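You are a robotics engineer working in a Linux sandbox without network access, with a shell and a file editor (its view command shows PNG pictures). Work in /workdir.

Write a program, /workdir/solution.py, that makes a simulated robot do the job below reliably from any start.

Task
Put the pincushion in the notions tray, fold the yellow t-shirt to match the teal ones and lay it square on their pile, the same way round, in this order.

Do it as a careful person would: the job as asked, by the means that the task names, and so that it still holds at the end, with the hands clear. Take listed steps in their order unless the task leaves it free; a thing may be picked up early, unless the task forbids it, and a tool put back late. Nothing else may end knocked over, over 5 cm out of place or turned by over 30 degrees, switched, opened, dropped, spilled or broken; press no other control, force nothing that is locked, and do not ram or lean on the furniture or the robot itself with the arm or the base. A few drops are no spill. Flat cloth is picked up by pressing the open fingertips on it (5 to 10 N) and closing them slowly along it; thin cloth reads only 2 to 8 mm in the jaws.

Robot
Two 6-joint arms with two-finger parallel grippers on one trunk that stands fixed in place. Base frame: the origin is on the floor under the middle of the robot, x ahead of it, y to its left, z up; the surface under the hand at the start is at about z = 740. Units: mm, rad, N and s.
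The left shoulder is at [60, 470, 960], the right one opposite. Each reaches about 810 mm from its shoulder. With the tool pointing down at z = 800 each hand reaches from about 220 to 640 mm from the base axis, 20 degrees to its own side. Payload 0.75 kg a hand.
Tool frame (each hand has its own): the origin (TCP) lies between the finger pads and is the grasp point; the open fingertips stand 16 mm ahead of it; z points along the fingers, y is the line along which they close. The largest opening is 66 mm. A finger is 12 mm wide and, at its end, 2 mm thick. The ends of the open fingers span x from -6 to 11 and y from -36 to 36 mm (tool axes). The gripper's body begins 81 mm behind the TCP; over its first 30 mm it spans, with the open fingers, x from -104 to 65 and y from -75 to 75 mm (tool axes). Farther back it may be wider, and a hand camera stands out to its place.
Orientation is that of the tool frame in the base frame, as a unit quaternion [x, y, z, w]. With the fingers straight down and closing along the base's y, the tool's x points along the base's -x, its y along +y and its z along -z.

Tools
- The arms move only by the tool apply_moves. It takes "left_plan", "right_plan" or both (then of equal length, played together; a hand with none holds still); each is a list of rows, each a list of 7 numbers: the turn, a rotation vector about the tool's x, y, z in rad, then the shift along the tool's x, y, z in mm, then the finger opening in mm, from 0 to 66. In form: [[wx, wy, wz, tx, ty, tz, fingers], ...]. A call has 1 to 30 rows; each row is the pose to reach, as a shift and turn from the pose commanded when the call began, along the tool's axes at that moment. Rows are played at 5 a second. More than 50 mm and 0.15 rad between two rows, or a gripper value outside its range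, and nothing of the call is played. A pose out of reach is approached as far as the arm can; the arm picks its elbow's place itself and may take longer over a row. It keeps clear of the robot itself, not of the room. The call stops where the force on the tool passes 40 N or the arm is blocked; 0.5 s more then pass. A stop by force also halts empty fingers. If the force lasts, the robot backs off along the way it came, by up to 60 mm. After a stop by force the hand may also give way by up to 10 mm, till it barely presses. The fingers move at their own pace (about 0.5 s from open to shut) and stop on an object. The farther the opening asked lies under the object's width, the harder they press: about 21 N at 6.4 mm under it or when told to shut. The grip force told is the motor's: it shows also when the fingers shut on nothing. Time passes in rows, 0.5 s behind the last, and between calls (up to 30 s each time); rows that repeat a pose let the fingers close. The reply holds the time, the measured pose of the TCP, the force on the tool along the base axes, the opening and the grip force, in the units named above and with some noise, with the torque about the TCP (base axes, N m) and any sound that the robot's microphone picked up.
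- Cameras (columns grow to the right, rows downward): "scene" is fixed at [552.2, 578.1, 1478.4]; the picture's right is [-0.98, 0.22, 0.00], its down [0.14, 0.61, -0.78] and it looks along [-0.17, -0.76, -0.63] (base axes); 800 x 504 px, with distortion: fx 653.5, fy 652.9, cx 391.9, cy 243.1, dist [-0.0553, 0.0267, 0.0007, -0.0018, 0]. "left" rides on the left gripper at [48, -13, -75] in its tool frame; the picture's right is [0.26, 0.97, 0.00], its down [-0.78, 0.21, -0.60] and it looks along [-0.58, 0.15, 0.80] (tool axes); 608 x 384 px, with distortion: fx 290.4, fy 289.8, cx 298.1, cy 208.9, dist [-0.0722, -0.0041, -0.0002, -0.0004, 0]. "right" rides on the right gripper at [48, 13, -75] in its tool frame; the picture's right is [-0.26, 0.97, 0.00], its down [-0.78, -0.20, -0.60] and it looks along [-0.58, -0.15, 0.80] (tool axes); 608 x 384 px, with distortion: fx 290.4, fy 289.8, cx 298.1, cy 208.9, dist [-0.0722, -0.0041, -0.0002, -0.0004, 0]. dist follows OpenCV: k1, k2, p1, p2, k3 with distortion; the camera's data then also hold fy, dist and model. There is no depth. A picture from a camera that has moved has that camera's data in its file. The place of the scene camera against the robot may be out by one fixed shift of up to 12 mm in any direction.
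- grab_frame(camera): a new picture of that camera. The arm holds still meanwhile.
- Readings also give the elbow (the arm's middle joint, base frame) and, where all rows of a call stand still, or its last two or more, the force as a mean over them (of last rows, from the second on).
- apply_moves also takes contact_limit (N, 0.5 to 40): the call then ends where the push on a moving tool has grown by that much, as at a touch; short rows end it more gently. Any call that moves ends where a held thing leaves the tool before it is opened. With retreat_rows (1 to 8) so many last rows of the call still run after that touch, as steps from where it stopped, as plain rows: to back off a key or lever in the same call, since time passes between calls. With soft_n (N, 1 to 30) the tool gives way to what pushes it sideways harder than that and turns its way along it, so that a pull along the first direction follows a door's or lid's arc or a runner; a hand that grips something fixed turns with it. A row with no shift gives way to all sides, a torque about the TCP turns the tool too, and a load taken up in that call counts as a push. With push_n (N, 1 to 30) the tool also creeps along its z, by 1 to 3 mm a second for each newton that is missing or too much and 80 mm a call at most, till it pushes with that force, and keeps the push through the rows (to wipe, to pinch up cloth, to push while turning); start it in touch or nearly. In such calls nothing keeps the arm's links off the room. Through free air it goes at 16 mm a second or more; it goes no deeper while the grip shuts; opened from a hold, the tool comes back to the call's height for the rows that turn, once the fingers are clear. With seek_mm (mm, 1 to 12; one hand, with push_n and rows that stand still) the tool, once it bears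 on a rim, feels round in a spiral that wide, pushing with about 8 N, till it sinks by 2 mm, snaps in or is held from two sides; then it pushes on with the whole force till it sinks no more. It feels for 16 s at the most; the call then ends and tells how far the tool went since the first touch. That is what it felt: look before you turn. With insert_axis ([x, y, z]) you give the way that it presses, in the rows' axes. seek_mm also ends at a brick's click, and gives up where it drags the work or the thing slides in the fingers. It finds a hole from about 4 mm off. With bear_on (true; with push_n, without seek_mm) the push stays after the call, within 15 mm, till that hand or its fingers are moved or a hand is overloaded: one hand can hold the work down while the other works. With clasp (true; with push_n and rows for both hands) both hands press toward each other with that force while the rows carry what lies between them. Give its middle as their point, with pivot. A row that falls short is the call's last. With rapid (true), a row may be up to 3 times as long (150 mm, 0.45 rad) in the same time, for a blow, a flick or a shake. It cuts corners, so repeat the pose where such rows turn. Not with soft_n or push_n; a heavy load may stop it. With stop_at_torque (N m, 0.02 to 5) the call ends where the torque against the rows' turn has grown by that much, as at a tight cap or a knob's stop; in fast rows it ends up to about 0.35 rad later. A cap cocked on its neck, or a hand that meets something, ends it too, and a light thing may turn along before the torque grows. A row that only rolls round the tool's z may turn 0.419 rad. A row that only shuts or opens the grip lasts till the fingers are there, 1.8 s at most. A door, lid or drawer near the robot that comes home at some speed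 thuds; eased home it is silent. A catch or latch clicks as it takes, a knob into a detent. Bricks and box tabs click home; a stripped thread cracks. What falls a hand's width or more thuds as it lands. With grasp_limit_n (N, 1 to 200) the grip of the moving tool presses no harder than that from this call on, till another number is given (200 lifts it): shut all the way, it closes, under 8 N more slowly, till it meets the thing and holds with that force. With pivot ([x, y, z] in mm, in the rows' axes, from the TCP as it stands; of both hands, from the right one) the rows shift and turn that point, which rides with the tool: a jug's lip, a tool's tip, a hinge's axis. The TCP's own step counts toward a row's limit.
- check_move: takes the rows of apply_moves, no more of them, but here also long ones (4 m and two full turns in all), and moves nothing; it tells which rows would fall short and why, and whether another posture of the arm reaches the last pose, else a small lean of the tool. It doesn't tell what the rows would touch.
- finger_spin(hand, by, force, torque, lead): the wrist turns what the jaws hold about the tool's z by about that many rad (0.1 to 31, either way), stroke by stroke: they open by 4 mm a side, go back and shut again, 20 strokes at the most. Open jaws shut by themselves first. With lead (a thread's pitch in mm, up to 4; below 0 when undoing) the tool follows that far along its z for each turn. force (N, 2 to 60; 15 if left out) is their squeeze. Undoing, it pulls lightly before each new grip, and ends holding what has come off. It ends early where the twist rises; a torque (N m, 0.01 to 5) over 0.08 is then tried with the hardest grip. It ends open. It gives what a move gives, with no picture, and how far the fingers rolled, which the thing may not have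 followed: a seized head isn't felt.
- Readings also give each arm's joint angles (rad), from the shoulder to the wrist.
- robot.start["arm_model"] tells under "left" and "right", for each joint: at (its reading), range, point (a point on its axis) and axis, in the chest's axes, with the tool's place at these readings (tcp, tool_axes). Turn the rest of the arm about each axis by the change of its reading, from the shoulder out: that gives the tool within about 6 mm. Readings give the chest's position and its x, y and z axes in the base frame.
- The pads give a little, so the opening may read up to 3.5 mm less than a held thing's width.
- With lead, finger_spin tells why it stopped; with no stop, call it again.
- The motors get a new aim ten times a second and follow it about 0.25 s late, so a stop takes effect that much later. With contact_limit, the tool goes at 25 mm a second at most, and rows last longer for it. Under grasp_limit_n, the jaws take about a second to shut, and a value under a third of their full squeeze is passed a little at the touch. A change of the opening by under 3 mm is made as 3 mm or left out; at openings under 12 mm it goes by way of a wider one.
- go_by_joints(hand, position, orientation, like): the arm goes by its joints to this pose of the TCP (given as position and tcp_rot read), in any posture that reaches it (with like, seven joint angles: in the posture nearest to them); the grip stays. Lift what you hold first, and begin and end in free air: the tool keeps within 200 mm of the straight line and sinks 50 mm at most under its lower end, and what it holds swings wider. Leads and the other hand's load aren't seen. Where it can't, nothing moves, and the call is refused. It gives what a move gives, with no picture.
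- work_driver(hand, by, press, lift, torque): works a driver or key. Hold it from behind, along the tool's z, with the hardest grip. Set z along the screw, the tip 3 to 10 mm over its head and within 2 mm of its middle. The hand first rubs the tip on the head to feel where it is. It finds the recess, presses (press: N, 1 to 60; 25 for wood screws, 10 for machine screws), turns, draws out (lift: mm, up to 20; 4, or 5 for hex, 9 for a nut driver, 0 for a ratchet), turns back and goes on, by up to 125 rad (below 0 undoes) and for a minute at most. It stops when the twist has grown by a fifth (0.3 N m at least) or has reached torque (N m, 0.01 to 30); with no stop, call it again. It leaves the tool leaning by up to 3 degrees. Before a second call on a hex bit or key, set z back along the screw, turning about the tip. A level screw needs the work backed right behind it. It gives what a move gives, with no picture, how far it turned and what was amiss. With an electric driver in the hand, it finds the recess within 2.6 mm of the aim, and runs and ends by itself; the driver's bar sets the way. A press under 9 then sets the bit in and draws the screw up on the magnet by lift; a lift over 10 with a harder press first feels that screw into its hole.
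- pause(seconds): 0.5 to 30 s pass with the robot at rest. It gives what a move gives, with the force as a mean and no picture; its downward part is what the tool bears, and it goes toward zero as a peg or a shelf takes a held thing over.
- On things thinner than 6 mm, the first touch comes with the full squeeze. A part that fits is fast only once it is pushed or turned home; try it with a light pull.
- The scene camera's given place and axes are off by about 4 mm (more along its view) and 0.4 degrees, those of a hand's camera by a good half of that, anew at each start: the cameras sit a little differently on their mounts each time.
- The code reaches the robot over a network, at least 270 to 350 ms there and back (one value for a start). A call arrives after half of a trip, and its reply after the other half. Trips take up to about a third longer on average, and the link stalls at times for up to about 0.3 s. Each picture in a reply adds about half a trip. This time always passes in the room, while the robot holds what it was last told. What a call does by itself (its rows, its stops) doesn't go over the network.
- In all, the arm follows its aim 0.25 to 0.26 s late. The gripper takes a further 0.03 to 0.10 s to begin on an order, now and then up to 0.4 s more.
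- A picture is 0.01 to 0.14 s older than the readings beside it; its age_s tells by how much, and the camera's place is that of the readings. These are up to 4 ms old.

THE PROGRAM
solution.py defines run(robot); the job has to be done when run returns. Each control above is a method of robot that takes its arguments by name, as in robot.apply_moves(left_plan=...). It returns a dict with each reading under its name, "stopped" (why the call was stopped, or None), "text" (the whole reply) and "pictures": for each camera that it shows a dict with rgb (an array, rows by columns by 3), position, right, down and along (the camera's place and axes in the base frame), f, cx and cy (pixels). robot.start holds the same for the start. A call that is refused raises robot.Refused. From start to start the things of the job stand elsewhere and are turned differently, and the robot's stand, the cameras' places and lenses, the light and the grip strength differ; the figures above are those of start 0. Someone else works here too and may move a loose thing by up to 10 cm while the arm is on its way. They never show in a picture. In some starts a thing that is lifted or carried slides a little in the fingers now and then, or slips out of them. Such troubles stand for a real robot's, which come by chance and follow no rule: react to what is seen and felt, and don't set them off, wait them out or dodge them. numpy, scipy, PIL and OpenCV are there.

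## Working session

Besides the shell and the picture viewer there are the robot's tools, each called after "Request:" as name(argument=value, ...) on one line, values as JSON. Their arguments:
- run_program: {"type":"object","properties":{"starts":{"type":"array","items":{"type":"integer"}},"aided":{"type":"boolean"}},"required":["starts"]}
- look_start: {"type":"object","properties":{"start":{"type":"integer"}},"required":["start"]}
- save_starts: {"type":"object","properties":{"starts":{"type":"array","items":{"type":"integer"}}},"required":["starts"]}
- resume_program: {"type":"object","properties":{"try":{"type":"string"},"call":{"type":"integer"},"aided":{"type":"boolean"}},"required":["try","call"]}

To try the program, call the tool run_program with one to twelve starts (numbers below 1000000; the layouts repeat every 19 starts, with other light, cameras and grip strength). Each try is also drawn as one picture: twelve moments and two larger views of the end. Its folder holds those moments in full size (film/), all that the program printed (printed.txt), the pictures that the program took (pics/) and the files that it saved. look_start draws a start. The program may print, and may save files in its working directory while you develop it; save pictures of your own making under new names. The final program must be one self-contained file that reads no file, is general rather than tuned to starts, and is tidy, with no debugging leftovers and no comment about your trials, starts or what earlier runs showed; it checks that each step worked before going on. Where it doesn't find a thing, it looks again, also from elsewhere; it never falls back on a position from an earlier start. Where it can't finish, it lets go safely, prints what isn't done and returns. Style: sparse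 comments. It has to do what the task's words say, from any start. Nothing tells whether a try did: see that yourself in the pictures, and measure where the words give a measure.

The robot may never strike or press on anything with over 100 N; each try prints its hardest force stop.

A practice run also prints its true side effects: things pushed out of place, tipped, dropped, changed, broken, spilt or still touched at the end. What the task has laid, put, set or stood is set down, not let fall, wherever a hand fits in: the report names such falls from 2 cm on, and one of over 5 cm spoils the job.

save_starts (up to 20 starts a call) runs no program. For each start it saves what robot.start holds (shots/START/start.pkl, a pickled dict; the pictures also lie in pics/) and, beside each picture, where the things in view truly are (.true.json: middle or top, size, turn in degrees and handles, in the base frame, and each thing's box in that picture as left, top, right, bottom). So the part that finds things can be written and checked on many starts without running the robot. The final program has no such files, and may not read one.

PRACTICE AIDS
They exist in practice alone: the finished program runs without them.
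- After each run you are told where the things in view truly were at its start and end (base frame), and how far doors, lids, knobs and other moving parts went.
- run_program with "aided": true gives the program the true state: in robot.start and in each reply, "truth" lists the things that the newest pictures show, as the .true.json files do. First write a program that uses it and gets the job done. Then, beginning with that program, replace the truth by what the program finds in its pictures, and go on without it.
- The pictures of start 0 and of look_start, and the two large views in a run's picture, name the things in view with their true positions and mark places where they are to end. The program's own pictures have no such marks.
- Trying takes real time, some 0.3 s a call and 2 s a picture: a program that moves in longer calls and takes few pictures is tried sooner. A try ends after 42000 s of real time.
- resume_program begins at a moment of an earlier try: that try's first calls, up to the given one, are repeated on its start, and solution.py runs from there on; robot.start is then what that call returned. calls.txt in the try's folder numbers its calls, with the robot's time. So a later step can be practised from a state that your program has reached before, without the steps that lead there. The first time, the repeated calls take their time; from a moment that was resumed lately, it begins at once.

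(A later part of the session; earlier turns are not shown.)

```bash
cd /workdir && ls && ls src dev && wc -l src/*.py dev/*.py && cat src/a_geom.py src/b_view.py src/c_rig.py
```

```text
dev
pics
runs
shots
solution.py
src
start0
tmp
dev:
build.sh
calib1.py
calib2.py
cam.py
crop.py
design.py
design2.py
e1.py
e2.py
e3.py
fake.py
hooks.py
layouts.py
lib0.py
loadv.py
mont.py
res.py
rows.py
servo.py
servo2.py
sheet.py
state.py
t1.py
tcal.py
tcol.py
tmap.py
x1.py
x2.py
x3.py
x4.py
x5.py
x6.py
y1.py
y2.py

src:
a_geom.py
b_view.py
c_rig.py
d_map.py
e_shirt.py
f_job.py
   140 src/a_geom.py
   167 src/b_view.py
   147 src/c_rig.py
   165 src/d_map.py
   130 src/e_shirt.py
   378 src/f_job.py
    39 dev/calib1.py
    86 dev/calib2.py
    24 dev/cam.py
    17 dev/crop.py
    60 dev/design.py
    28 dev/design2.py
    20 dev/e1.py
    32 dev/e2.py
    46 dev/e3.py
    53 dev/fake.py
   107 dev/hooks.py
    20 dev/layouts.py
   129 dev/lib0.py
    15 dev/loadv.py
    10 dev/mont.py
    11 dev/res.py
    11 dev/rows.py
    22 dev/servo.py
    27 dev/servo2.py
    15 dev/sheet.py
     8 dev/state.py
    19 dev/t1.py
    28 dev/tcal.py
    20 dev/tcol.py
    16 dev/tmap.py
    90 dev/x1.py
    26 dev/x2.py
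    41 dev/x3.py
    48 dev/x4.py
    14 dev/x5.py
    36 dev/x6.py
    18 dev/y1.py
    59 dev/y2.py
  2322 total
"""Pincushion into the tray, then spread, fold and stack the yellow t-shirt."""
from itertools import permutations

import cv2
import numpy as np
from scipy import ndimage, optimize
from scipy.spatial.transform import Rotation

HANDS = ("left", "right")
SIGN = {"left": 1.0, "right": -1.0}
SHOULDER = {hand: np.array([60.0, 470.0 * SIGN[hand], 960.0]) for hand in HANDS}
UPPER_ARM, FOREARM, WRIST = 305.85, 300.0, 199.75
FINGERTIP = 16.0
GRIPPER_CORNERS = np.array([(x, y, -81 - FINGERTIP) for x, y in ((65, 25), (65, -25), (15, 75), (15, -75),
                                                                 (-104, 45), (-104, -45))])
OPEN = 66.0
TABLE = 740.0
UP = np.array([0.0, 0.0, 1.0])


class Failed(Exception):
    """A step can't be done."""


# ---------------------------------------------------------------- geometry

def norm(v):
    return np.linalg.norm(v, axis=-1)


def unit(v):
    return v / np.maximum(norm(v), 1e-9)[..., None]


def dot(a, b):
    return (a * b).sum(axis=-1)


def turn(rotvec):
    return Rotation.from_rotvec(rotvec).as_matrix()


def rotvec(R):
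    return Rotation.from_matrix(R).as_rotvec()


def heading(v):
    return float(np.degrees(np.arctan2(v[1], v[0])))


def toward(degrees):
    return np.array([np.cos(np.radians(degrees)), np.sin(np.radians(degrees))])


def wrap(degrees, period=360.0):
    return (degrees + period / 2) % period - period / 2


def left_of(v):
    return np.array([-v[1], v[0]])


def at(xy, height=0.0):
    return np.array([xy[0], xy[1], TABLE + height])


def tool(yaw, lean=(0.0, 0.0)):
    """Fingers down with the camera facing yaw, then their tips swung along the vector lean (degrees)."""
    lean = np.radians(lean)
    swing = np.stack([lean[..., 1], -lean[..., 0], 0 * lean[..., 0]], axis=-1)
    return turn(swing) @ turn(np.radians(yaw) * UP) @ np.diag([-1.0, 1.0, -1.0])


def outward(hand, point):
    return unit(np.asarray(point)[:2] - SHOULDER[hand][:2])


def joint_lines(hand, p, R):
    """Directions of the six joint axes at a tool pose, and a point on each."""
    wrist = p - WRIST * R[..., 2]
    shoulder = SHOULDER[hand] + 0 * wrist
    span = norm(wrist - shoulder)[..., None]
    ahead = unit(wrist - shoulder)
    side = unit(np.cross(UP, ahead))
    cos_bend = np.clip((span ** 2 + UPPER_ARM ** 2 - FOREARM ** 2) / (2 * span * UPPER_ARM), -1, 1)
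    elbow = shoulder + UPPER_ARM * (cos_bend * ahead + np.sqrt(1 - cos_bend ** 2) * np.cross(ahead, side))
    forearm = unit(wrist - elbow)
    axes = [UP + 0 * side, side, side, forearm, unit(np.cross(forearm, R[..., 2])), R[..., 2]]
    return np.array(axes), np.array([shoulder, shoulder, elbow, wrist, wrist, wrist])


def joint_shift(lines, offsets):
    """The rigid motion (Q, t) of the tool when the joints turn by the offsets."""
    Q, t = np.eye(3), np.zeros(3)
    for step, point in zip(turn(lines[0] * offsets[:, None]), lines[1]):
        Q, t = Q @ step, t + Q @ (point - step @ point)
    return Q, t


def joint_steps(hand, start, end):
    """The joints' turns in degrees between two nearby tool poses."""
    axes, points = joint_lines(hand, *end)
    jacobian = np.vstack([np.cross(axes, end[0] - points).T, axes.T])
    return np.degrees(np.linalg.lstsq(jacobian, np.r_[end[0] - start[0], rotvec(end[1] @ start[1].T)], rcond=None)[0])


def joint_lag(hand, p, R, sense):
    """How far weight and friction leave the joints off their command, when they last moved in that sense."""
    axes, points = joint_lines(hand, p, R)
    load = dot(np.cross(UP, points[3] + 50 * R[:, 2] - points), axes) / 300
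    sag = np.array([0, -0.27, 0.28, 0, 0, 0]) + np.array([0, 0.9, 0.27, 3.6, 1.9, 0]) * load
    friction = np.array([0.25, 0.47 * abs(load[1]), 0.58, 0.17, 0.2, 0.37])
    return np.radians(sag - friction * sense)


def gripper_corners(tip, R):
    return tip + np.swapaxes(R @ GRIPPER_CORNERS.T, -1, -2)


def reachable(hand, tip, R):
    """Whether the fingertips get there well inside the joint limits, clear of table and base plate."""
    axes, points = joint_lines(hand, tip - FINGERTIP * R[..., 2], R)
    span = norm(points[3] - points[0])
    pitch = np.arccos(np.clip(dot(axes[3], axes[5]), -1, 1))
    roll = np.degrees(np.arctan2(dot(np.cross(axes[4], R[..., 1]), axes[5]), dot(axes[4], R[..., 1])))
    upright = wrap(heading(outward(hand, tip)) - np.degrees(np.arctan2(-R[..., 1, 0], -R[..., 0, 0])))
    corners = gripper_corners(tip, R)
    clear = (corners[..., 2] > TABLE + 4) & ((corners[..., 0] > 188) | (corners[..., 2] > 888))
    return ((span > 170) & (span < 590) & (pitch > 0.25) & (pitch < 2.08) & clear.all(axis=-1)
            & (dot(axes[4], axes[1]) > 0.1) & (np.abs(upright + wrap(roll - upright)) < 165))


def least_lean(hand, tip, yaw, lean, direction):
    """The lean, changed as little as possible along direction so that the arm reaches; else None."""
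    extra = np.array(sorted(range(-30, 95), key=abs), float)
    leans = lean + extra[:, None] * direction
    good = reachable(hand, tip, tool(yaw, leans))
    return leans[np.argmax(good)] if good.any() else None


# ---------------------------------------------------------------- pictures

# Where the open fingers stand in a hand camera's picture, with a margin.
FINGERS = {
    "left": [[(0, 132), (130, 114), (219, 110), (220, 156), (104, 384), (0, 384)],
             [(386, 158), (402, 156), (608, 256), (608, 384), (410, 384), (381, 196)]],
    "right": [[(608, 122), (470, 106), (382, 103), (381, 150), (503, 384), (608, 384)],
              [(215, 152), (199, 150), (0, 256), (0, 384), (190, 384), (220, 190)]],
}


class View:
    """A hand camera's picture, white-balanced on the table top."""

    def __init__(self, hand, picture, p, R):
        self.hand, self.R = hand, R
        self.lines = joint_lines(hand, p, R)
        self.read_place = np.array(picture["position"], float)
        self.read_axes = np.array([picture[k] for k in ("right", "down", "along")], float).T
        self.place, self.axes = self.read_place, self.read_axes
        self.K = np.array([[picture["f"], 0, picture["cx"]],
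                           [0, picture.get("fy", picture["f"]), picture["cy"]], [0, 0, 1]])
        self.dist = np.array(picture.get("dist", np.zeros(5)), float)
        rgb = np.asarray(picture["rgb"], np.float32)
        fingers = np.zeros(rgb.shape[:2], np.uint8)
        for outline in FINGERS[hand]:
            cv2.fillPoly(fingers, [np.array(outline)], 1)
        self.clear = fingers == 0
        pixels = cv2.blur(rgb, (5, 5))[self.clear][::7]
        least = pixels.min(axis=1)
        white = pixels[least >= 0.85 * np.percentile(least, 97)]
        self.rgb = rgb / np.maximum(np.median(white, axis=0), 1)

    def correct(self, error):
        """Place the camera by an arm's errors: six joint offsets, the mount's turn and shift."""
        Q, t = joint_shift(self.lines, error[:6])
        self.axes = Q @ turn(self.R @ error[6:9]) @ self.read_axes
        self.place = Q @ (self.read_place + self.R @ error[9:12]) + t
        return self

    def project(self, points):
        q = (np.asarray(points, float) - self.place) @ self.axes
        x, y = (q[..., i] / np.maximum(q[..., 2], 1e-6) for i in (0, 1))
        k1, k2, p1, p2, _ = self.dist
        r2 = np.minimum(x * x + y * y, 2.5)
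        gain = 1 + k1 * r2 + k2 * r2 * r2
        u = x * gain + 2 * p1 * x * y + p2 * (r2 + 2 * x * x)
        v = y * gain + 2 * p2 * x * y + p1 * (r2 + 2 * y * y)
        uv = np.stack([u, v], axis=-1) * np.diag(self.K)[:2] + self.K[:2, 2]
        return np.where(r2[..., None] < 2.5, uv, -100.0)

    def rays(self, pixels):
        pixels = np.array(pixels, float).reshape(-1, 1, 2)
        xy = cv2.undistortPointsIter(pixels, self.K, self.dist, None, None, (3, 30, 1e-8))[:, 0]
        return np.column_stack([xy, np.ones(len(xy))])

    def ground(self, rays, height=0.0):
        rays = rays @ self.axes.T
        reach = (self.place[2] - TABLE - height) / np.maximum(-rays[..., 2:], 1e-3)
        return self.place[:2] + rays[..., :2] * reach

    def table_borders(self):
        """Straight borders of the white top, as pairs of rays with the top on their left."""
        rgb = cv2.undistort(self.rgb, self.K, self.dist)
        clear = cv2.undistort(self.clear.astype(np.float32), self.K, self.dist) > 0.99
        soft = cv2.blur(rgb, (3, 3))
        white = (soft.min(axis=2) > 0.78 * soft.max(axis=2)) & (soft.min(axis=2) > 0.35) & clear
        blue = np.clip(200 * rgb[..., 2], 0, 255).astype(np.uint8)
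        found = cv2.createLineSegmentDetector().detect(blue)[0]
        borders = []
        for a, b in ([] if found is None else found.reshape(-1, 2, 2).astype(float)):
            if norm(b - a) < 35:
                continue
            along, normal = np.linspace(a, b, 12), left_of(unit(b - a))

            def beside(image, offset):
                return ndimage.map_coordinates(image, (along + offset * normal).T[::-1], order=0).mean()

            if beside(blue, 3) > beside(blue, -3):
                a, b, normal = b, a, -normal
            if min(beside(white, -4), beside(white, -10)) > 0.7 and beside(clear, 3) > 0.7:
                borders.append((np.array([a, b]) - self.K[:2, 2]) / np.diag(self.K)[:2])
        return np.concatenate([np.reshape(borders, (-1, 2, 2)), np.ones((len(borders), 2, 1))], axis=2)


# ---------------------------------------------------------------- calibration

ERROR_SPREAD = np.r_[np.radians([2, 0.7, 0.7, 4, 3, 3]), np.radians([0.25] * 3), [1.5] * 3]
SIDE_AXIS = np.array([0, 0, 1, 1])
SIDE_SIGN = np.array([-1.0, 1.0, -1.0, 1.0])


def calibrate(views):
    """Fit both arms' errors so that all views show the same rectangular table top.

    Returns the errors, the top's sides (near, far, right, left) and the pixels of border that agree."""
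    borders = [view.table_borders() for view in views]
    lengths = [norm(b[:, 1] - b[:, 0]) * view.K[0, 0] for view, b in zip(views, borders)]

    def place(x):
        errors = dict(zip(HANDS, x[:24].reshape(2, 12) * ERROR_SPREAD))
        for view in views:
            view.correct(errors[view.hand])
        return errors

    def classify():
        kinds, offsets = [], []
        for view, b in zip(views, borders):
            ends = view.ground(b)
            run = ends[:, 1] - ends[:, 0]
            bearing = np.degrees(np.arctan2(-run[:, 0], run[:, 1]))
            off = np.abs(wrap(bearing[:, None] - np.array([180, 0, -90, 90])))
            kind = off.argmin(axis=1)
            offsets.append(ends.mean(axis=1)[np.arange(len(b)), SIDE_AXIS[kind]])
            kinds.append(np.where(off.min(axis=1) < 16, kind, -1))
        return kinds, offsets

    def misses(x, kinds, directions_only):
        place(x)
        out = []
        for view, b, kind in zip(views, borders, kinds):
            rays = b @ view.axes.T / norm(b)[..., None]
            axis, row = SIDE_AXIS[kind], np.arange(len(b))
            if directions_only:
                miss = np.cross(rays[:, 0], rays[:, 1])[row, 1 - axis][:, None] * [0.5, -0.5]
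            else:
                normal = np.zeros((len(b), 3))
                normal[row, axis] = view.place[2] - TABLE
                normal[:, 2] = x[24 + kind] - view.place[axis]
                miss = np.einsum("nkj,nj->nk", rays, normal / norm(normal)[:, None])
            out.append(np.where(kind[:, None] >= 0, miss * view.K[0, 0], 100.0))
        return np.concatenate(out)

    def refine(x, kinds, directions_only, tolerance):
        for _ in range(3):
            miss = misses(x, kinds, directions_only)
            trust = 1 / (1 + (miss ** 2).mean(axis=1) / tolerance ** 2)
            weight = trust * np.sqrt(np.concatenate(lengths) / 100) / max(tolerance, 0.6)

            def cost(y):
                return np.r_[(misses(y, kinds, directions_only) * weight[:, None]).ravel(), y[:24]]

            now = cost(x)
            J = np.array([cost(x + step) - now for step in 1e-3 * np.eye(28)]).T / 1e-3
            x = x - np.linalg.solve(J.T @ J + 1e-6 * np.eye(28), J.T @ now)
        return x

    x = np.zeros(28)
    place(x)
    for tolerance in (6, 3, 1.5):
        x = refine(x, classify()[0], True, tolerance)
    kinds, offsets = classify()
    kind, offset, length = map(np.concatenate, (kinds, offsets, lengths))
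    for side in range(4):
        out, weight = SIDE_SIGN[side] * offset[kind == side], length[kind == side]
        if not len(out):
            return None
        support = (np.abs(out[:, None] - out) < 30) @ weight
        outermost = out[support > 0.3 * support.max()].max()
        x[24 + side] = SIDE_SIGN[side] * out[np.argmax(support * (out > outermost - 80))]
    for tolerance in (12, 6, 3, 1.5, 0.8):
        x = refine(x, classify()[0], False, tolerance)
    good = np.abs(misses(x, classify()[0], False)).max(axis=1) < 1.5
    owner = np.concatenate([[view.hand] * len(b) for view, b in zip(views, borders)])
    return place(x), x[24:], min(length[good & (owner == hand)].sum() for hand in HANDS)


# ---------------------------------------------------------------- arms

def way(tip=None, yaw=None, lean=None, opening=None, step=45.0):
    """A waypoint of the fingertips, with the mm a row toward it.

    What is left out stays, but a new place is taken upright."""
    if lean is None and tip is not None:
        lean = (0.0, 0.0)
    parts = zip((tip, yaw, lean, opening, step), (3, 1, 2, 1, 1))
    return np.concatenate([np.full(n, np.nan if part is None else part, float) for part, n in parts])


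def blend(a, b, n):
    return [{hand: a[hand] + (b[hand] - a[hand]) * k / n for hand in a} for k in range(1, n + 1)]


class Rig:
    """Moves the fingertips in true coordinates. An aim is tip (3), yaw, lean (2) and opening."""

    def __init__(self, robot):
        self.robot, self.last = robot, robot.start
        self.error = {hand: np.zeros(12) for hand in HANDS}
        self.shelf = np.array([400.0, 300.0])
        self.sent, self.aim, self.sense, self.unsure = {}, {}, {}, set()
        for hand in HANDS:
            self.adopt(hand, self.opening(hand))

    def reading(self, hand):
        return (np.array(self.last[hand + "_position"], float),
                Rotation.from_quat(self.last[hand + "_tcp_rot"]).as_matrix())

    def shifted(self, hand, p, R, offsets):
        Q, t = joint_shift(joint_lines(hand, p, R), offsets)
        return Q @ p + t, Q @ R

    def pose(self, hand):
        p, R = self.shifted(hand, *self.reading(hand), self.error[hand][:6])
        return p + FINGERTIP * R[:, 2], R

    def tip(self, hand):
        return self.pose(hand)[0]

    def opening(self, hand):
        return self.last[hand + "_opening"]

    def adopt(self, hand, opening):
        """Take the measured pose as the commanded one, which it is only roughly."""
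        self.sent[hand], self.sense[hand] = self.reading(hand), np.zeros(6)
        self.unsure.add(hand)
        tip, R = self.pose(hand)
        lean = np.degrees(np.arccos(np.clip(-R[2, 2], -1, 1))) * unit(R[:2, 2])
        upright = tool(0.0, lean) @ np.diag([-1.0, 1.0, -1.0])
        yaw, near = heading(-upright.T @ R[:, 0]), heading(outward(hand, tip))
        self.aim[hand] = way(tip, near + wrap(yaw - near), lean, min(opening, OPEN))[:7]

    def command(self, hand, aim):
        R = tool(aim[3], aim[4:6])
        return self.shifted(hand, aim[:3] - FINGERTIP * R[:, 2], R, -self.error[hand][:6])

    def into_shelf(self, aim):
        """How far the hand would stand in the shelves at the table's left side."""
        R = tool(aim[3], aim[4:6])
        wrist = aim[:3] - (WRIST + FINGERTIP) * R[:, 2]
        points = np.vstack([gripper_corners(aim[:3], R), aim[:3] + 20, wrist + 45])[:, :2] - self.shelf
        return np.minimum(points[:, 1], 2 * points[:, 0] + 40).max()

    def within_reach(self, hand, aim):
        """The aim, leaned as far as needed and, at the very limit, drawn a little toward the shoulder."""
        out = outward(hand, aim)
        for short in range(0, 90, 5):
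            tip = aim[:3] - short * np.append(out, 0)
            tip[0] += short * 2 * (aim[0] < 300)
            lean = least_lean(hand, tip, aim[3], aim[4:6], out)
            if lean is not None:
                found = np.r_[tip, aim[3], lean, aim[6]]
                found[1] -= max(self.into_shelf(found), 0)
                return found
        raise Failed(f"the {hand} hand can't reach {aim[:3].round()}")

    def rows_between(self, a, b, step):
        need = 1.0
        for hand in a:
            (p, R), (q, S) = self.command(hand, a[hand]), self.command(hand, b[hand])
            need = max(need, norm(q - p) / step, norm(rotvec(R.T @ S)) / 0.12)
        return int(np.ceil(need - 1e-6))

    def plan(self, ways):
        rows = [{hand: self.aim[hand] for hand in ways}]
        for k in range(max(map(len, ways.values()))):
            start = rows[-1]
            wanted = {hand: w[k] if k < len(w) else way() for hand, w in ways.items()}
            goal = {hand: self.within_reach(hand, np.where(np.isnan(w[:7]), start[hand], w[:7]))
                    for hand, w in wanted.items()}
            for row in blend(start, goal, self.rows_between(start, goal, min(w[7] for w in wanted.values()))):
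                row = {hand: self.within_reach(hand, aim) for hand, aim in row.items()}
                rows += blend(rows[-1], row, self.rows_between(rows[-1], row, 48))
        return rows[1:]

    def lead(self, hand, aim):
        """The command that makes the soft joints come to rest at the aim."""
        pose = self.command(hand, aim)
        steps = joint_steps(hand, self.command(hand, self.aim[hand]), pose)
        self.aim[hand], self.sense[hand] = aim, np.clip(self.sense[hand] + steps / 0.2, -1, 1)
        return self.shifted(hand, *pose, -joint_lag(hand, *pose, self.sense[hand]))

    def move(self, ways, **options):
        """Take each hand through its waypoints, both in step. Returns why it stopped, or None."""
        rows = self.plan(ways)
        while rows:
            origin, before = dict(self.sent), {hand: self.aim[hand][6] for hand in ways}
            played = [{hand: np.r_[np.zeros(6), before[hand]] for hand in ways}]
            while rows and len(played) < 29:
                row = {}
                for hand, aim in rows.pop(0).items():
                    (p, R), (q, S) = origin[hand], self.lead(hand, aim)
                    row[hand] = np.r_[rotvec(R.T @ S), R.T @ (q - p), np.clip(aim[6], 0, OPEN)]
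                    self.sent[hand] = q, S
                jumps = np.array([row[hand] - played[-1][hand] for hand in ways])
                parts = max(norm(jumps[:, :3]).max() / 0.145, norm(jumps[:, 3:6]).max() / 49.5)
                played += blend(played[-1], row, int(parts) + 1)
                if max(norm(row[hand][:3]) for hand in ways) > 2.6:
                    break
            plans = {hand + "_plan": [row[hand].tolist() for row in played[1:]] for hand in ways}
            self.last = self.robot.apply_moves(**plans, **options)
            stop = self.last["stopped"] or next((key for key in self.last if "approached" in key), None)
            if stop:
                for hand in ways:
                    kept = all(row[hand][6] == before[hand] for row in played)
                    self.adopt(hand, before[hand] if kept else self.opening(hand))
                return stop
        return None

    def settle(self, hand):
        """After a stop, go to the aim by the joints: that tells exactly what pose is commanded."""
        if hand in self.unsure:
            p, R = self.lead(hand, self.within_reach(hand, self.aim[hand]))
            self.last = self.robot.go_by_joints(hand=hand, position=p.tolist(),
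                                                orientation=Rotation.from_matrix(R).as_quat().tolist(),
                                                like=list(self.last[hand + "_joint angles"]))
            self.sent[hand] = p, R
            self.unsure.discard(hand)

    def view(self, hand):
        picture = self.robot.grab_frame(camera=hand)["pictures"][hand]
        return View(hand, picture, *self.reading(hand)).correct(self.error[hand])
```

```bash
cd /workdir && cat src/d_map.py src/e_shirt.py
```

```text
# ---------------------------------------------------------------- maps of the table

CELL = 2.0
ORIGIN = np.array([100.0, -820.0])
GRID = ORIGIN + CELL * np.stack(np.meshgrid(np.arange(440), np.arange(640)), axis=-1)


def is_yellow(r, g, b):
    return (b < 0.66 * g) & (g > 0.55 * r) & (g < 1.05 * r) & (r > 0.15)


def is_red(r, g, b):
    return (g < 0.62 * r) & (b > 0.66 * g) & (r > 0.15)


def is_teal(r, g, b):
    return (g > 1.11 * r) & (b > 1.06 * r) & (g > 0.12) & (r < 0.68)


def is_wood(r, g, b):
    return (b > 0.56 * g) & (b < 0.83 * g) & (g > 0.66 * r) & (g < 0.95 * r) & (r > 0.3)


def top_down(view, height, grid=GRID):
    """The view as a map at that height over the table, and where it shows anything."""
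    points = np.concatenate([grid, np.full(grid.shape[:2] + (1,), TABLE + height)], axis=-1)
    u, v = np.moveaxis(view.project(points).astype(np.float32), -1, 0)
    seen = cv2.remap(view.clear.astype(np.float32), u, v, cv2.INTER_LINEAR) > 0.99
    return cv2.remap(view.rgb, u, v, cv2.INTER_LINEAR), seen


def footprint(views, colour, height):
    """Where every view that sees a place shows the colour, and where any view sees."""
    agreed, known = np.ones(GRID.shape[:2], bool), np.zeros(GRID.shape[:2], bool)
    for view in views:
        rgb, seen = top_down(view, height)
        match = colour(*np.moveaxis(cv2.GaussianBlur(rgb, (0, 0), 0.6), -1, 0))
        seen &= match | ~grow(rgb.max(axis=2) < 0.28, 4)
        agreed &= match | ~seen
        known |= seen
    return agreed & known, known


def seam_map(views, colour, height):
    """Thin dark lines on cloth of that colour."""
    seams = np.zeros(GRID.shape[:2], np.float32)
    for view in views:
        rgb, seen = top_down(view, height)
        shade = np.log(rgb[..., 1] + 0.05)
        inside = grow(seen & colour(*np.moveaxis(rgb, -1, 0)), -6)
        ridge = cv2.GaussianBlur(shade, (0, 0), 3.0) - cv2.GaussianBlur(shade, (0, 0), 0.9)
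        seams = np.maximum(seams, np.where(inside, ridge, 0))
    return seams


def grow(mask, mm):
    size = 2 * int(round(abs(mm) / CELL)) + 1
    operation = cv2.dilate if mm > 0 else cv2.erode
    return operation(mask.astype(np.uint8), cv2.getStructuringElement(cv2.MORPH_ELLIPSE, (size, size))) > 0


def blobs(mask):
    """The mask's separate parts without their holes, largest first."""
    labels, count = ndimage.label(ndimage.binary_fill_holes(mask))
    sizes = np.bincount(labels.ravel())[1:]
    return [labels == k + 1 for k in np.argsort(-sizes)[:min(count, 6)]]


def area(mask):
    return mask.sum() * CELL ** 2


def depth_in(mask):
    return cv2.distanceTransform(mask.astype(np.uint8), cv2.DIST_L2, 5) * CELL


def lookup(image, points):
    index = (np.asarray(points, float) - ORIGIN) / CELL
    flat = ndimage.map_coordinates(image.astype(float, copy=False), index.reshape(-1, 2).T[::-1], order=1)
    return flat.reshape(index.shape[:-1])


def outline(mask):
    contours, _ = cv2.findContours(mask.astype(np.uint8), cv2.RETR_EXTERNAL, cv2.CHAIN_APPROX_NONE)
    return ORIGIN + CELL * max(contours, key=cv2.contourArea)[:, 0]


def filled(polygon):
    mask = np.zeros(GRID.shape[:2], np.uint8)
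    return cv2.fillPoly(mask, [np.round((polygon - ORIGIN) / CELL).astype(np.int32)], 1) > 0


def in_full_view(mask, known):
    rim = grow(mask, 10) & ~grow(mask, 6)
    return known[rim].mean() > 0.9


class Box:
    """A rectangle on the table; its axis runs along its length."""

    def __init__(self, centre, axis, length=0.0, width=0.0):
        self.centre, self.axis, self.length, self.width = np.array(centre, float), axis, length, width

    @classmethod
    def around(cls, mask, near=None):
        centre, (a, b), angle = cv2.minAreaRect(GRID[mask].astype(np.float32))
        axis = toward(angle)
        if (b > a) if near is None else (abs(axis @ near) < 0.707):
            axis, a, b = left_of(axis), b, a
        return cls(centre, axis if near is None or axis @ near > 0 else -axis, a, b)

    def point(self, along, across=0.0):
        return self.centre + np.multiply.outer(along, self.axis) + np.multiply.outer(across, left_of(self.axis))

    def local(self, points):
        return (points - self.centre) @ np.array([self.axis, left_of(self.axis)]).T

    def mask(self, margin=0.0):
        return (np.abs(self.local(GRID)) < np.array([self.length, self.width]) / 2 + margin).all(axis=-1)


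CUSHION_SIZE, CUSHION_HEIGHT = 53.0, 33.0
TRAY_FLOOR, TRAY_RIM = 5.0, 22.0
PILE_HEIGHT = 22.0


def find_cushion(views, top, floor=0.0):
    red, known = footprint(views, is_red, floor + CUSHION_HEIGHT / 2)
    for part in blobs(grow(grow(red & top, 4), -4)):
        hull = filled(cv2.convexHull(GRID[part].astype(np.float32))[:, 0])
        box = Box.around(hull)
        if 0.65 * CUSHION_SIZE < box.width and box.length < 1.45 * CUSHION_SIZE and area(part) > 0.7 * area(hull):
            return GRID[hull].mean(axis=0), in_full_view(hull, known)
    return None, False


def find_tray(views, top):
    wood, known = footprint(views, is_wood, TRAY_RIM - 4)
    for part in blobs(grow(grow(grow(grow(wood & top, -2), 2), 6), -6)):
        box = Box.around(part)
        if 120 < box.length < 210 and 70 < box.width < 145:
            return box, in_full_view(box.mask(), known)
    return None, False


def free_spot(views, tray):
    """The place in the tray farthest from its rim and from what lies in it."""
    wood, known = footprint(views, is_wood, TRAY_RIM - 4)
    room = depth_in(tray.mask(-4) & (grow(grow(wood, 6), -6) | ~known))
    return GRID[room > room.max() - 3].mean(axis=0)


def find_pile(views, top):
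    """The top teal shirt, with the box's axis pointing to its collar."""
    teal, known = footprint(views, is_teal, PILE_HEIGHT - 4)
    parts = blobs(grow(grow(teal & top, -4), 4))
    if not parts or area(parts[0]) < 15000:
        return None, False
    seams = seam_map(views, is_teal, PILE_HEIGHT)
    box = Box.around(parts[0])
    ends = [box.axis, -box.axis, left_of(box.axis), -left_of(box.axis)]
    collar = max(ends, key=lambda end: (seams[Box(box.centre + 58 * end, end, 50, 80).mask()] ** 2).mean())
    return Box.around(parts[0], near=collar), in_full_view(parts[0], known)


# ---------------------------------------------------------------- the shirt's shape

# Points on the flat shirt's outline, along and across it from the middle of its top edge.
NECKLINE = [(u, side * v) for u, v in ((0, 0), (3, 25), (7, 45), (-5, 65)) for side in (1, -1)]
SHOULDER_SEAM = [(-18, 85), (-32, 105)]
SIDE_SEAM = [(u, 140) for u in range(-200, -321, -20)]
HEM_WIDTH, SHIRT_LENGTH, NECK_DEPTH = 283.0, 372.0, 60.0


def flank(hand):
    return [(u, SIGN[hand] * v) for u, v in SHOULDER_SEAM + SIDE_SEAM]


class Shirt:
    """The yellow cloth as some views show it."""

    def __init__(self, mask, views):
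        self.mask, self.views = mask, views
        self.rim = outline(mask)
        self.depth = (depth_in(mask) - depth_in(~mask)).astype(float)
        disc = cv2.getStructuringElement(cv2.MORPH_ELLIPSE, (25, 25)).astype(np.float32)
        self.bluntness = lookup(cv2.filter2D(mask.astype(np.float32), -1, disc / disc.sum()), self.rim)

    def inset(self, point, depth):
        near = self.mask & (norm(GRID - point) < 40)
        return point + depth * unit(GRID[near].mean(axis=0) - point)

    def tip(self):
        """The point that sticks out farthest from the bulk."""
        bulk = grow(grow(self.mask, -44), 44)
        out = lookup(depth_in(~bulk), self.rim) if bulk.any() else norm(self.rim - self.rim.mean(axis=0))
        return self.rim[np.argmax(out + 0.1 * self.rim[:, 1])]

    def ends(self):
        apart = norm(self.rim[:, None] - self.rim)
        return self.rim[list(np.unravel_index(apart.argmax(), apart.shape))]

    def corners(self):
        bluntness = self.bluntness + 1e-7 * np.arange(len(self.rim))
        return self.rim[(bluntness == ndimage.minimum_filter1d(bluntness, 31, mode="wrap")) & (bluntness < 0.42)]

    def trailing_pair(self, held):
        """After a lay: the corner that hung lowest, and the held point that is its like."""
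        line = Box(np.mean(held, axis=0), unit(held[1] - held[0]))
        behind = line.local(self.rim)[:, 1] * np.sign(line.local(GRID[self.mask])[:, 1].mean())
        lowest = self.rim[np.argmax(behind - 200 * self.bluntness)]
        mate = max(held, key=lambda point: norm(point - lowest))
        near = norm(self.rim - mate) < 60
        if not near.any():
            return None
        return lowest, self.rim[near][np.argmax(norm(self.rim[near] - lowest))]

    def hem(self):
        """The corners of a straight, stitched edge as long as the hem, else None."""
        seams, best, found = seam_map(self.views, is_yellow, 3), 0.027, None
        for a, b in permutations(self.corners(), 2):
            edge, length = Box((a + b) / 2, unit(b - a)), norm(b - a)
            if not 0.75 * HEM_WIDTH < length < 1.1 * HEM_WIDTH:
                continue
            along = length * np.linspace(-0.42, 0.42, 30)
            off = lookup(self.depth, edge.point(along))
            behind = lookup(self.mask, edge.point(along[:, None], np.arange(25, 80, 10)))
            beside = lookup(self.mask, edge.point(np.array([[-1], [1]]) * (length / 2 + 45), np.arange(0, 50, 10)))
            stitching = np.median(lookup(seams, edge.point(along[:, None], np.arange(7, 17, 2) - off[:, None])).max(axis=1))
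            if np.abs(off).max() < 26 and behind.mean() > 0.93 and beside.mean() < 0.15 and stitching > best:
                best, found = stitching, (a, b)
        return found

    def fit(self, points, frame):
        """The frame near the given one that brings the points onto the outline, and how far they miss it."""
        along, across = np.array(points, float).T

        def moved(x):
            return Box(frame.centre + x[:2], toward(heading(frame.axis) + x[2] / 3))

        fit = optimize.least_squares(lambda x: lookup(self.depth, moved(x).point(along, across)), np.zeros(3),
                                     loss="soft_l1", f_scale=5, x_scale=10, max_nfev=25)
        return moved(fit.x), np.sqrt((fit.fun ** 2).mean())

    def flat(self):
        """The frame at the collar if the shirt lies spread out, else None."""
        if area(self.mask) < 0.8 * HEM_WIDTH * SHIRT_LENGTH:
            return None
        middle, points = GRID[self.mask].mean(axis=0), NECKLINE + flank("left") + flank("right")
        frame, miss = min((self.fit(points, Box(middle + 175 * toward(angle), toward(angle)))
                           for angle in range(0, 360, 30)), key=lambda found: found[1])
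        body = lookup(self.mask, frame.point(np.arange(-325, -55, 10)[:, None], np.arange(-115, 116, 10)))
        return frame if miss < 9 and body.mean() > 0.985 else None

    def outermost(self, frame, along, across):
        """The two points of the outline that lie farthest along a direction and its mirror image."""
        rim = frame.local(self.rim)
        return tuple(self.rim[np.argmax(rim @ [along, side * across])] for side in (1, -1))

    def centred(self, frame, sides=(1, -1)):
        """The frame through the middles of the front's neck band and of the waist; None if no band shows."""
        band = self.neck_band(frame)
        if band is None:
            return None
        right, left = np.median(self.span(frame, np.arange(-300, -210, 20)), axis=0)
        across = np.mean([(left if side > 0 else right) - side * HEM_WIDTH / 2 for side in sides])
        axis = unit(band - frame.point(-260, across))
        return Box(band + NECK_DEPTH * axis, axis)

    def span(self, frame, along, reach=6.0):
        """The right and left bounds at places along the frame."""
        rim = frame.local(self.rim)
        cuts = [rim[np.abs(rim[:, 0] - u) < reach, 1] for u in along]
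        return np.array([(cut.min(), cut.max()) if len(cut) else (0, 0) for cut in cuts])

    def squared(self, frame, along):
        """The frame turned and shifted to the middle between both long edges, and the widths there."""
        bounds = self.span(frame, along)
        slope, shift = np.polyfit(along, bounds.mean(axis=1), 1)
        return Box(frame.point(0, shift), unit(frame.axis + slope * left_of(frame.axis))), np.diff(bounds)[:, 0]

    def extent(self, frame):
        """Rows of the least and the greatest local coordinates."""
        rim = frame.local(self.rim)
        return np.array([rim.min(axis=0), rim.max(axis=0)])

    def neck_band(self, frame, height=5.0):
        """The lowest point of the front's U-shaped neck band; None where it doesn't show."""
        across = np.arange(-36, 37, 3)
        u, v = np.meshgrid(np.arange(-76, -40, 2), np.arange(-34, 35, 2))
        seams = seam_map(self.views, is_yellow, height)
        clarity = np.max([np.percentile(lookup(seams, frame.point(u[..., None] + across ** 2 / bend, v[..., None] + across)),
                                        25, axis=-1) for bend in (36, 44, 54, 66)], axis=0)
        best = clarity.argmax()
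        return frame.point(u.flat[best], v.flat[best]) if clarity.max() > 0.025 else None
```

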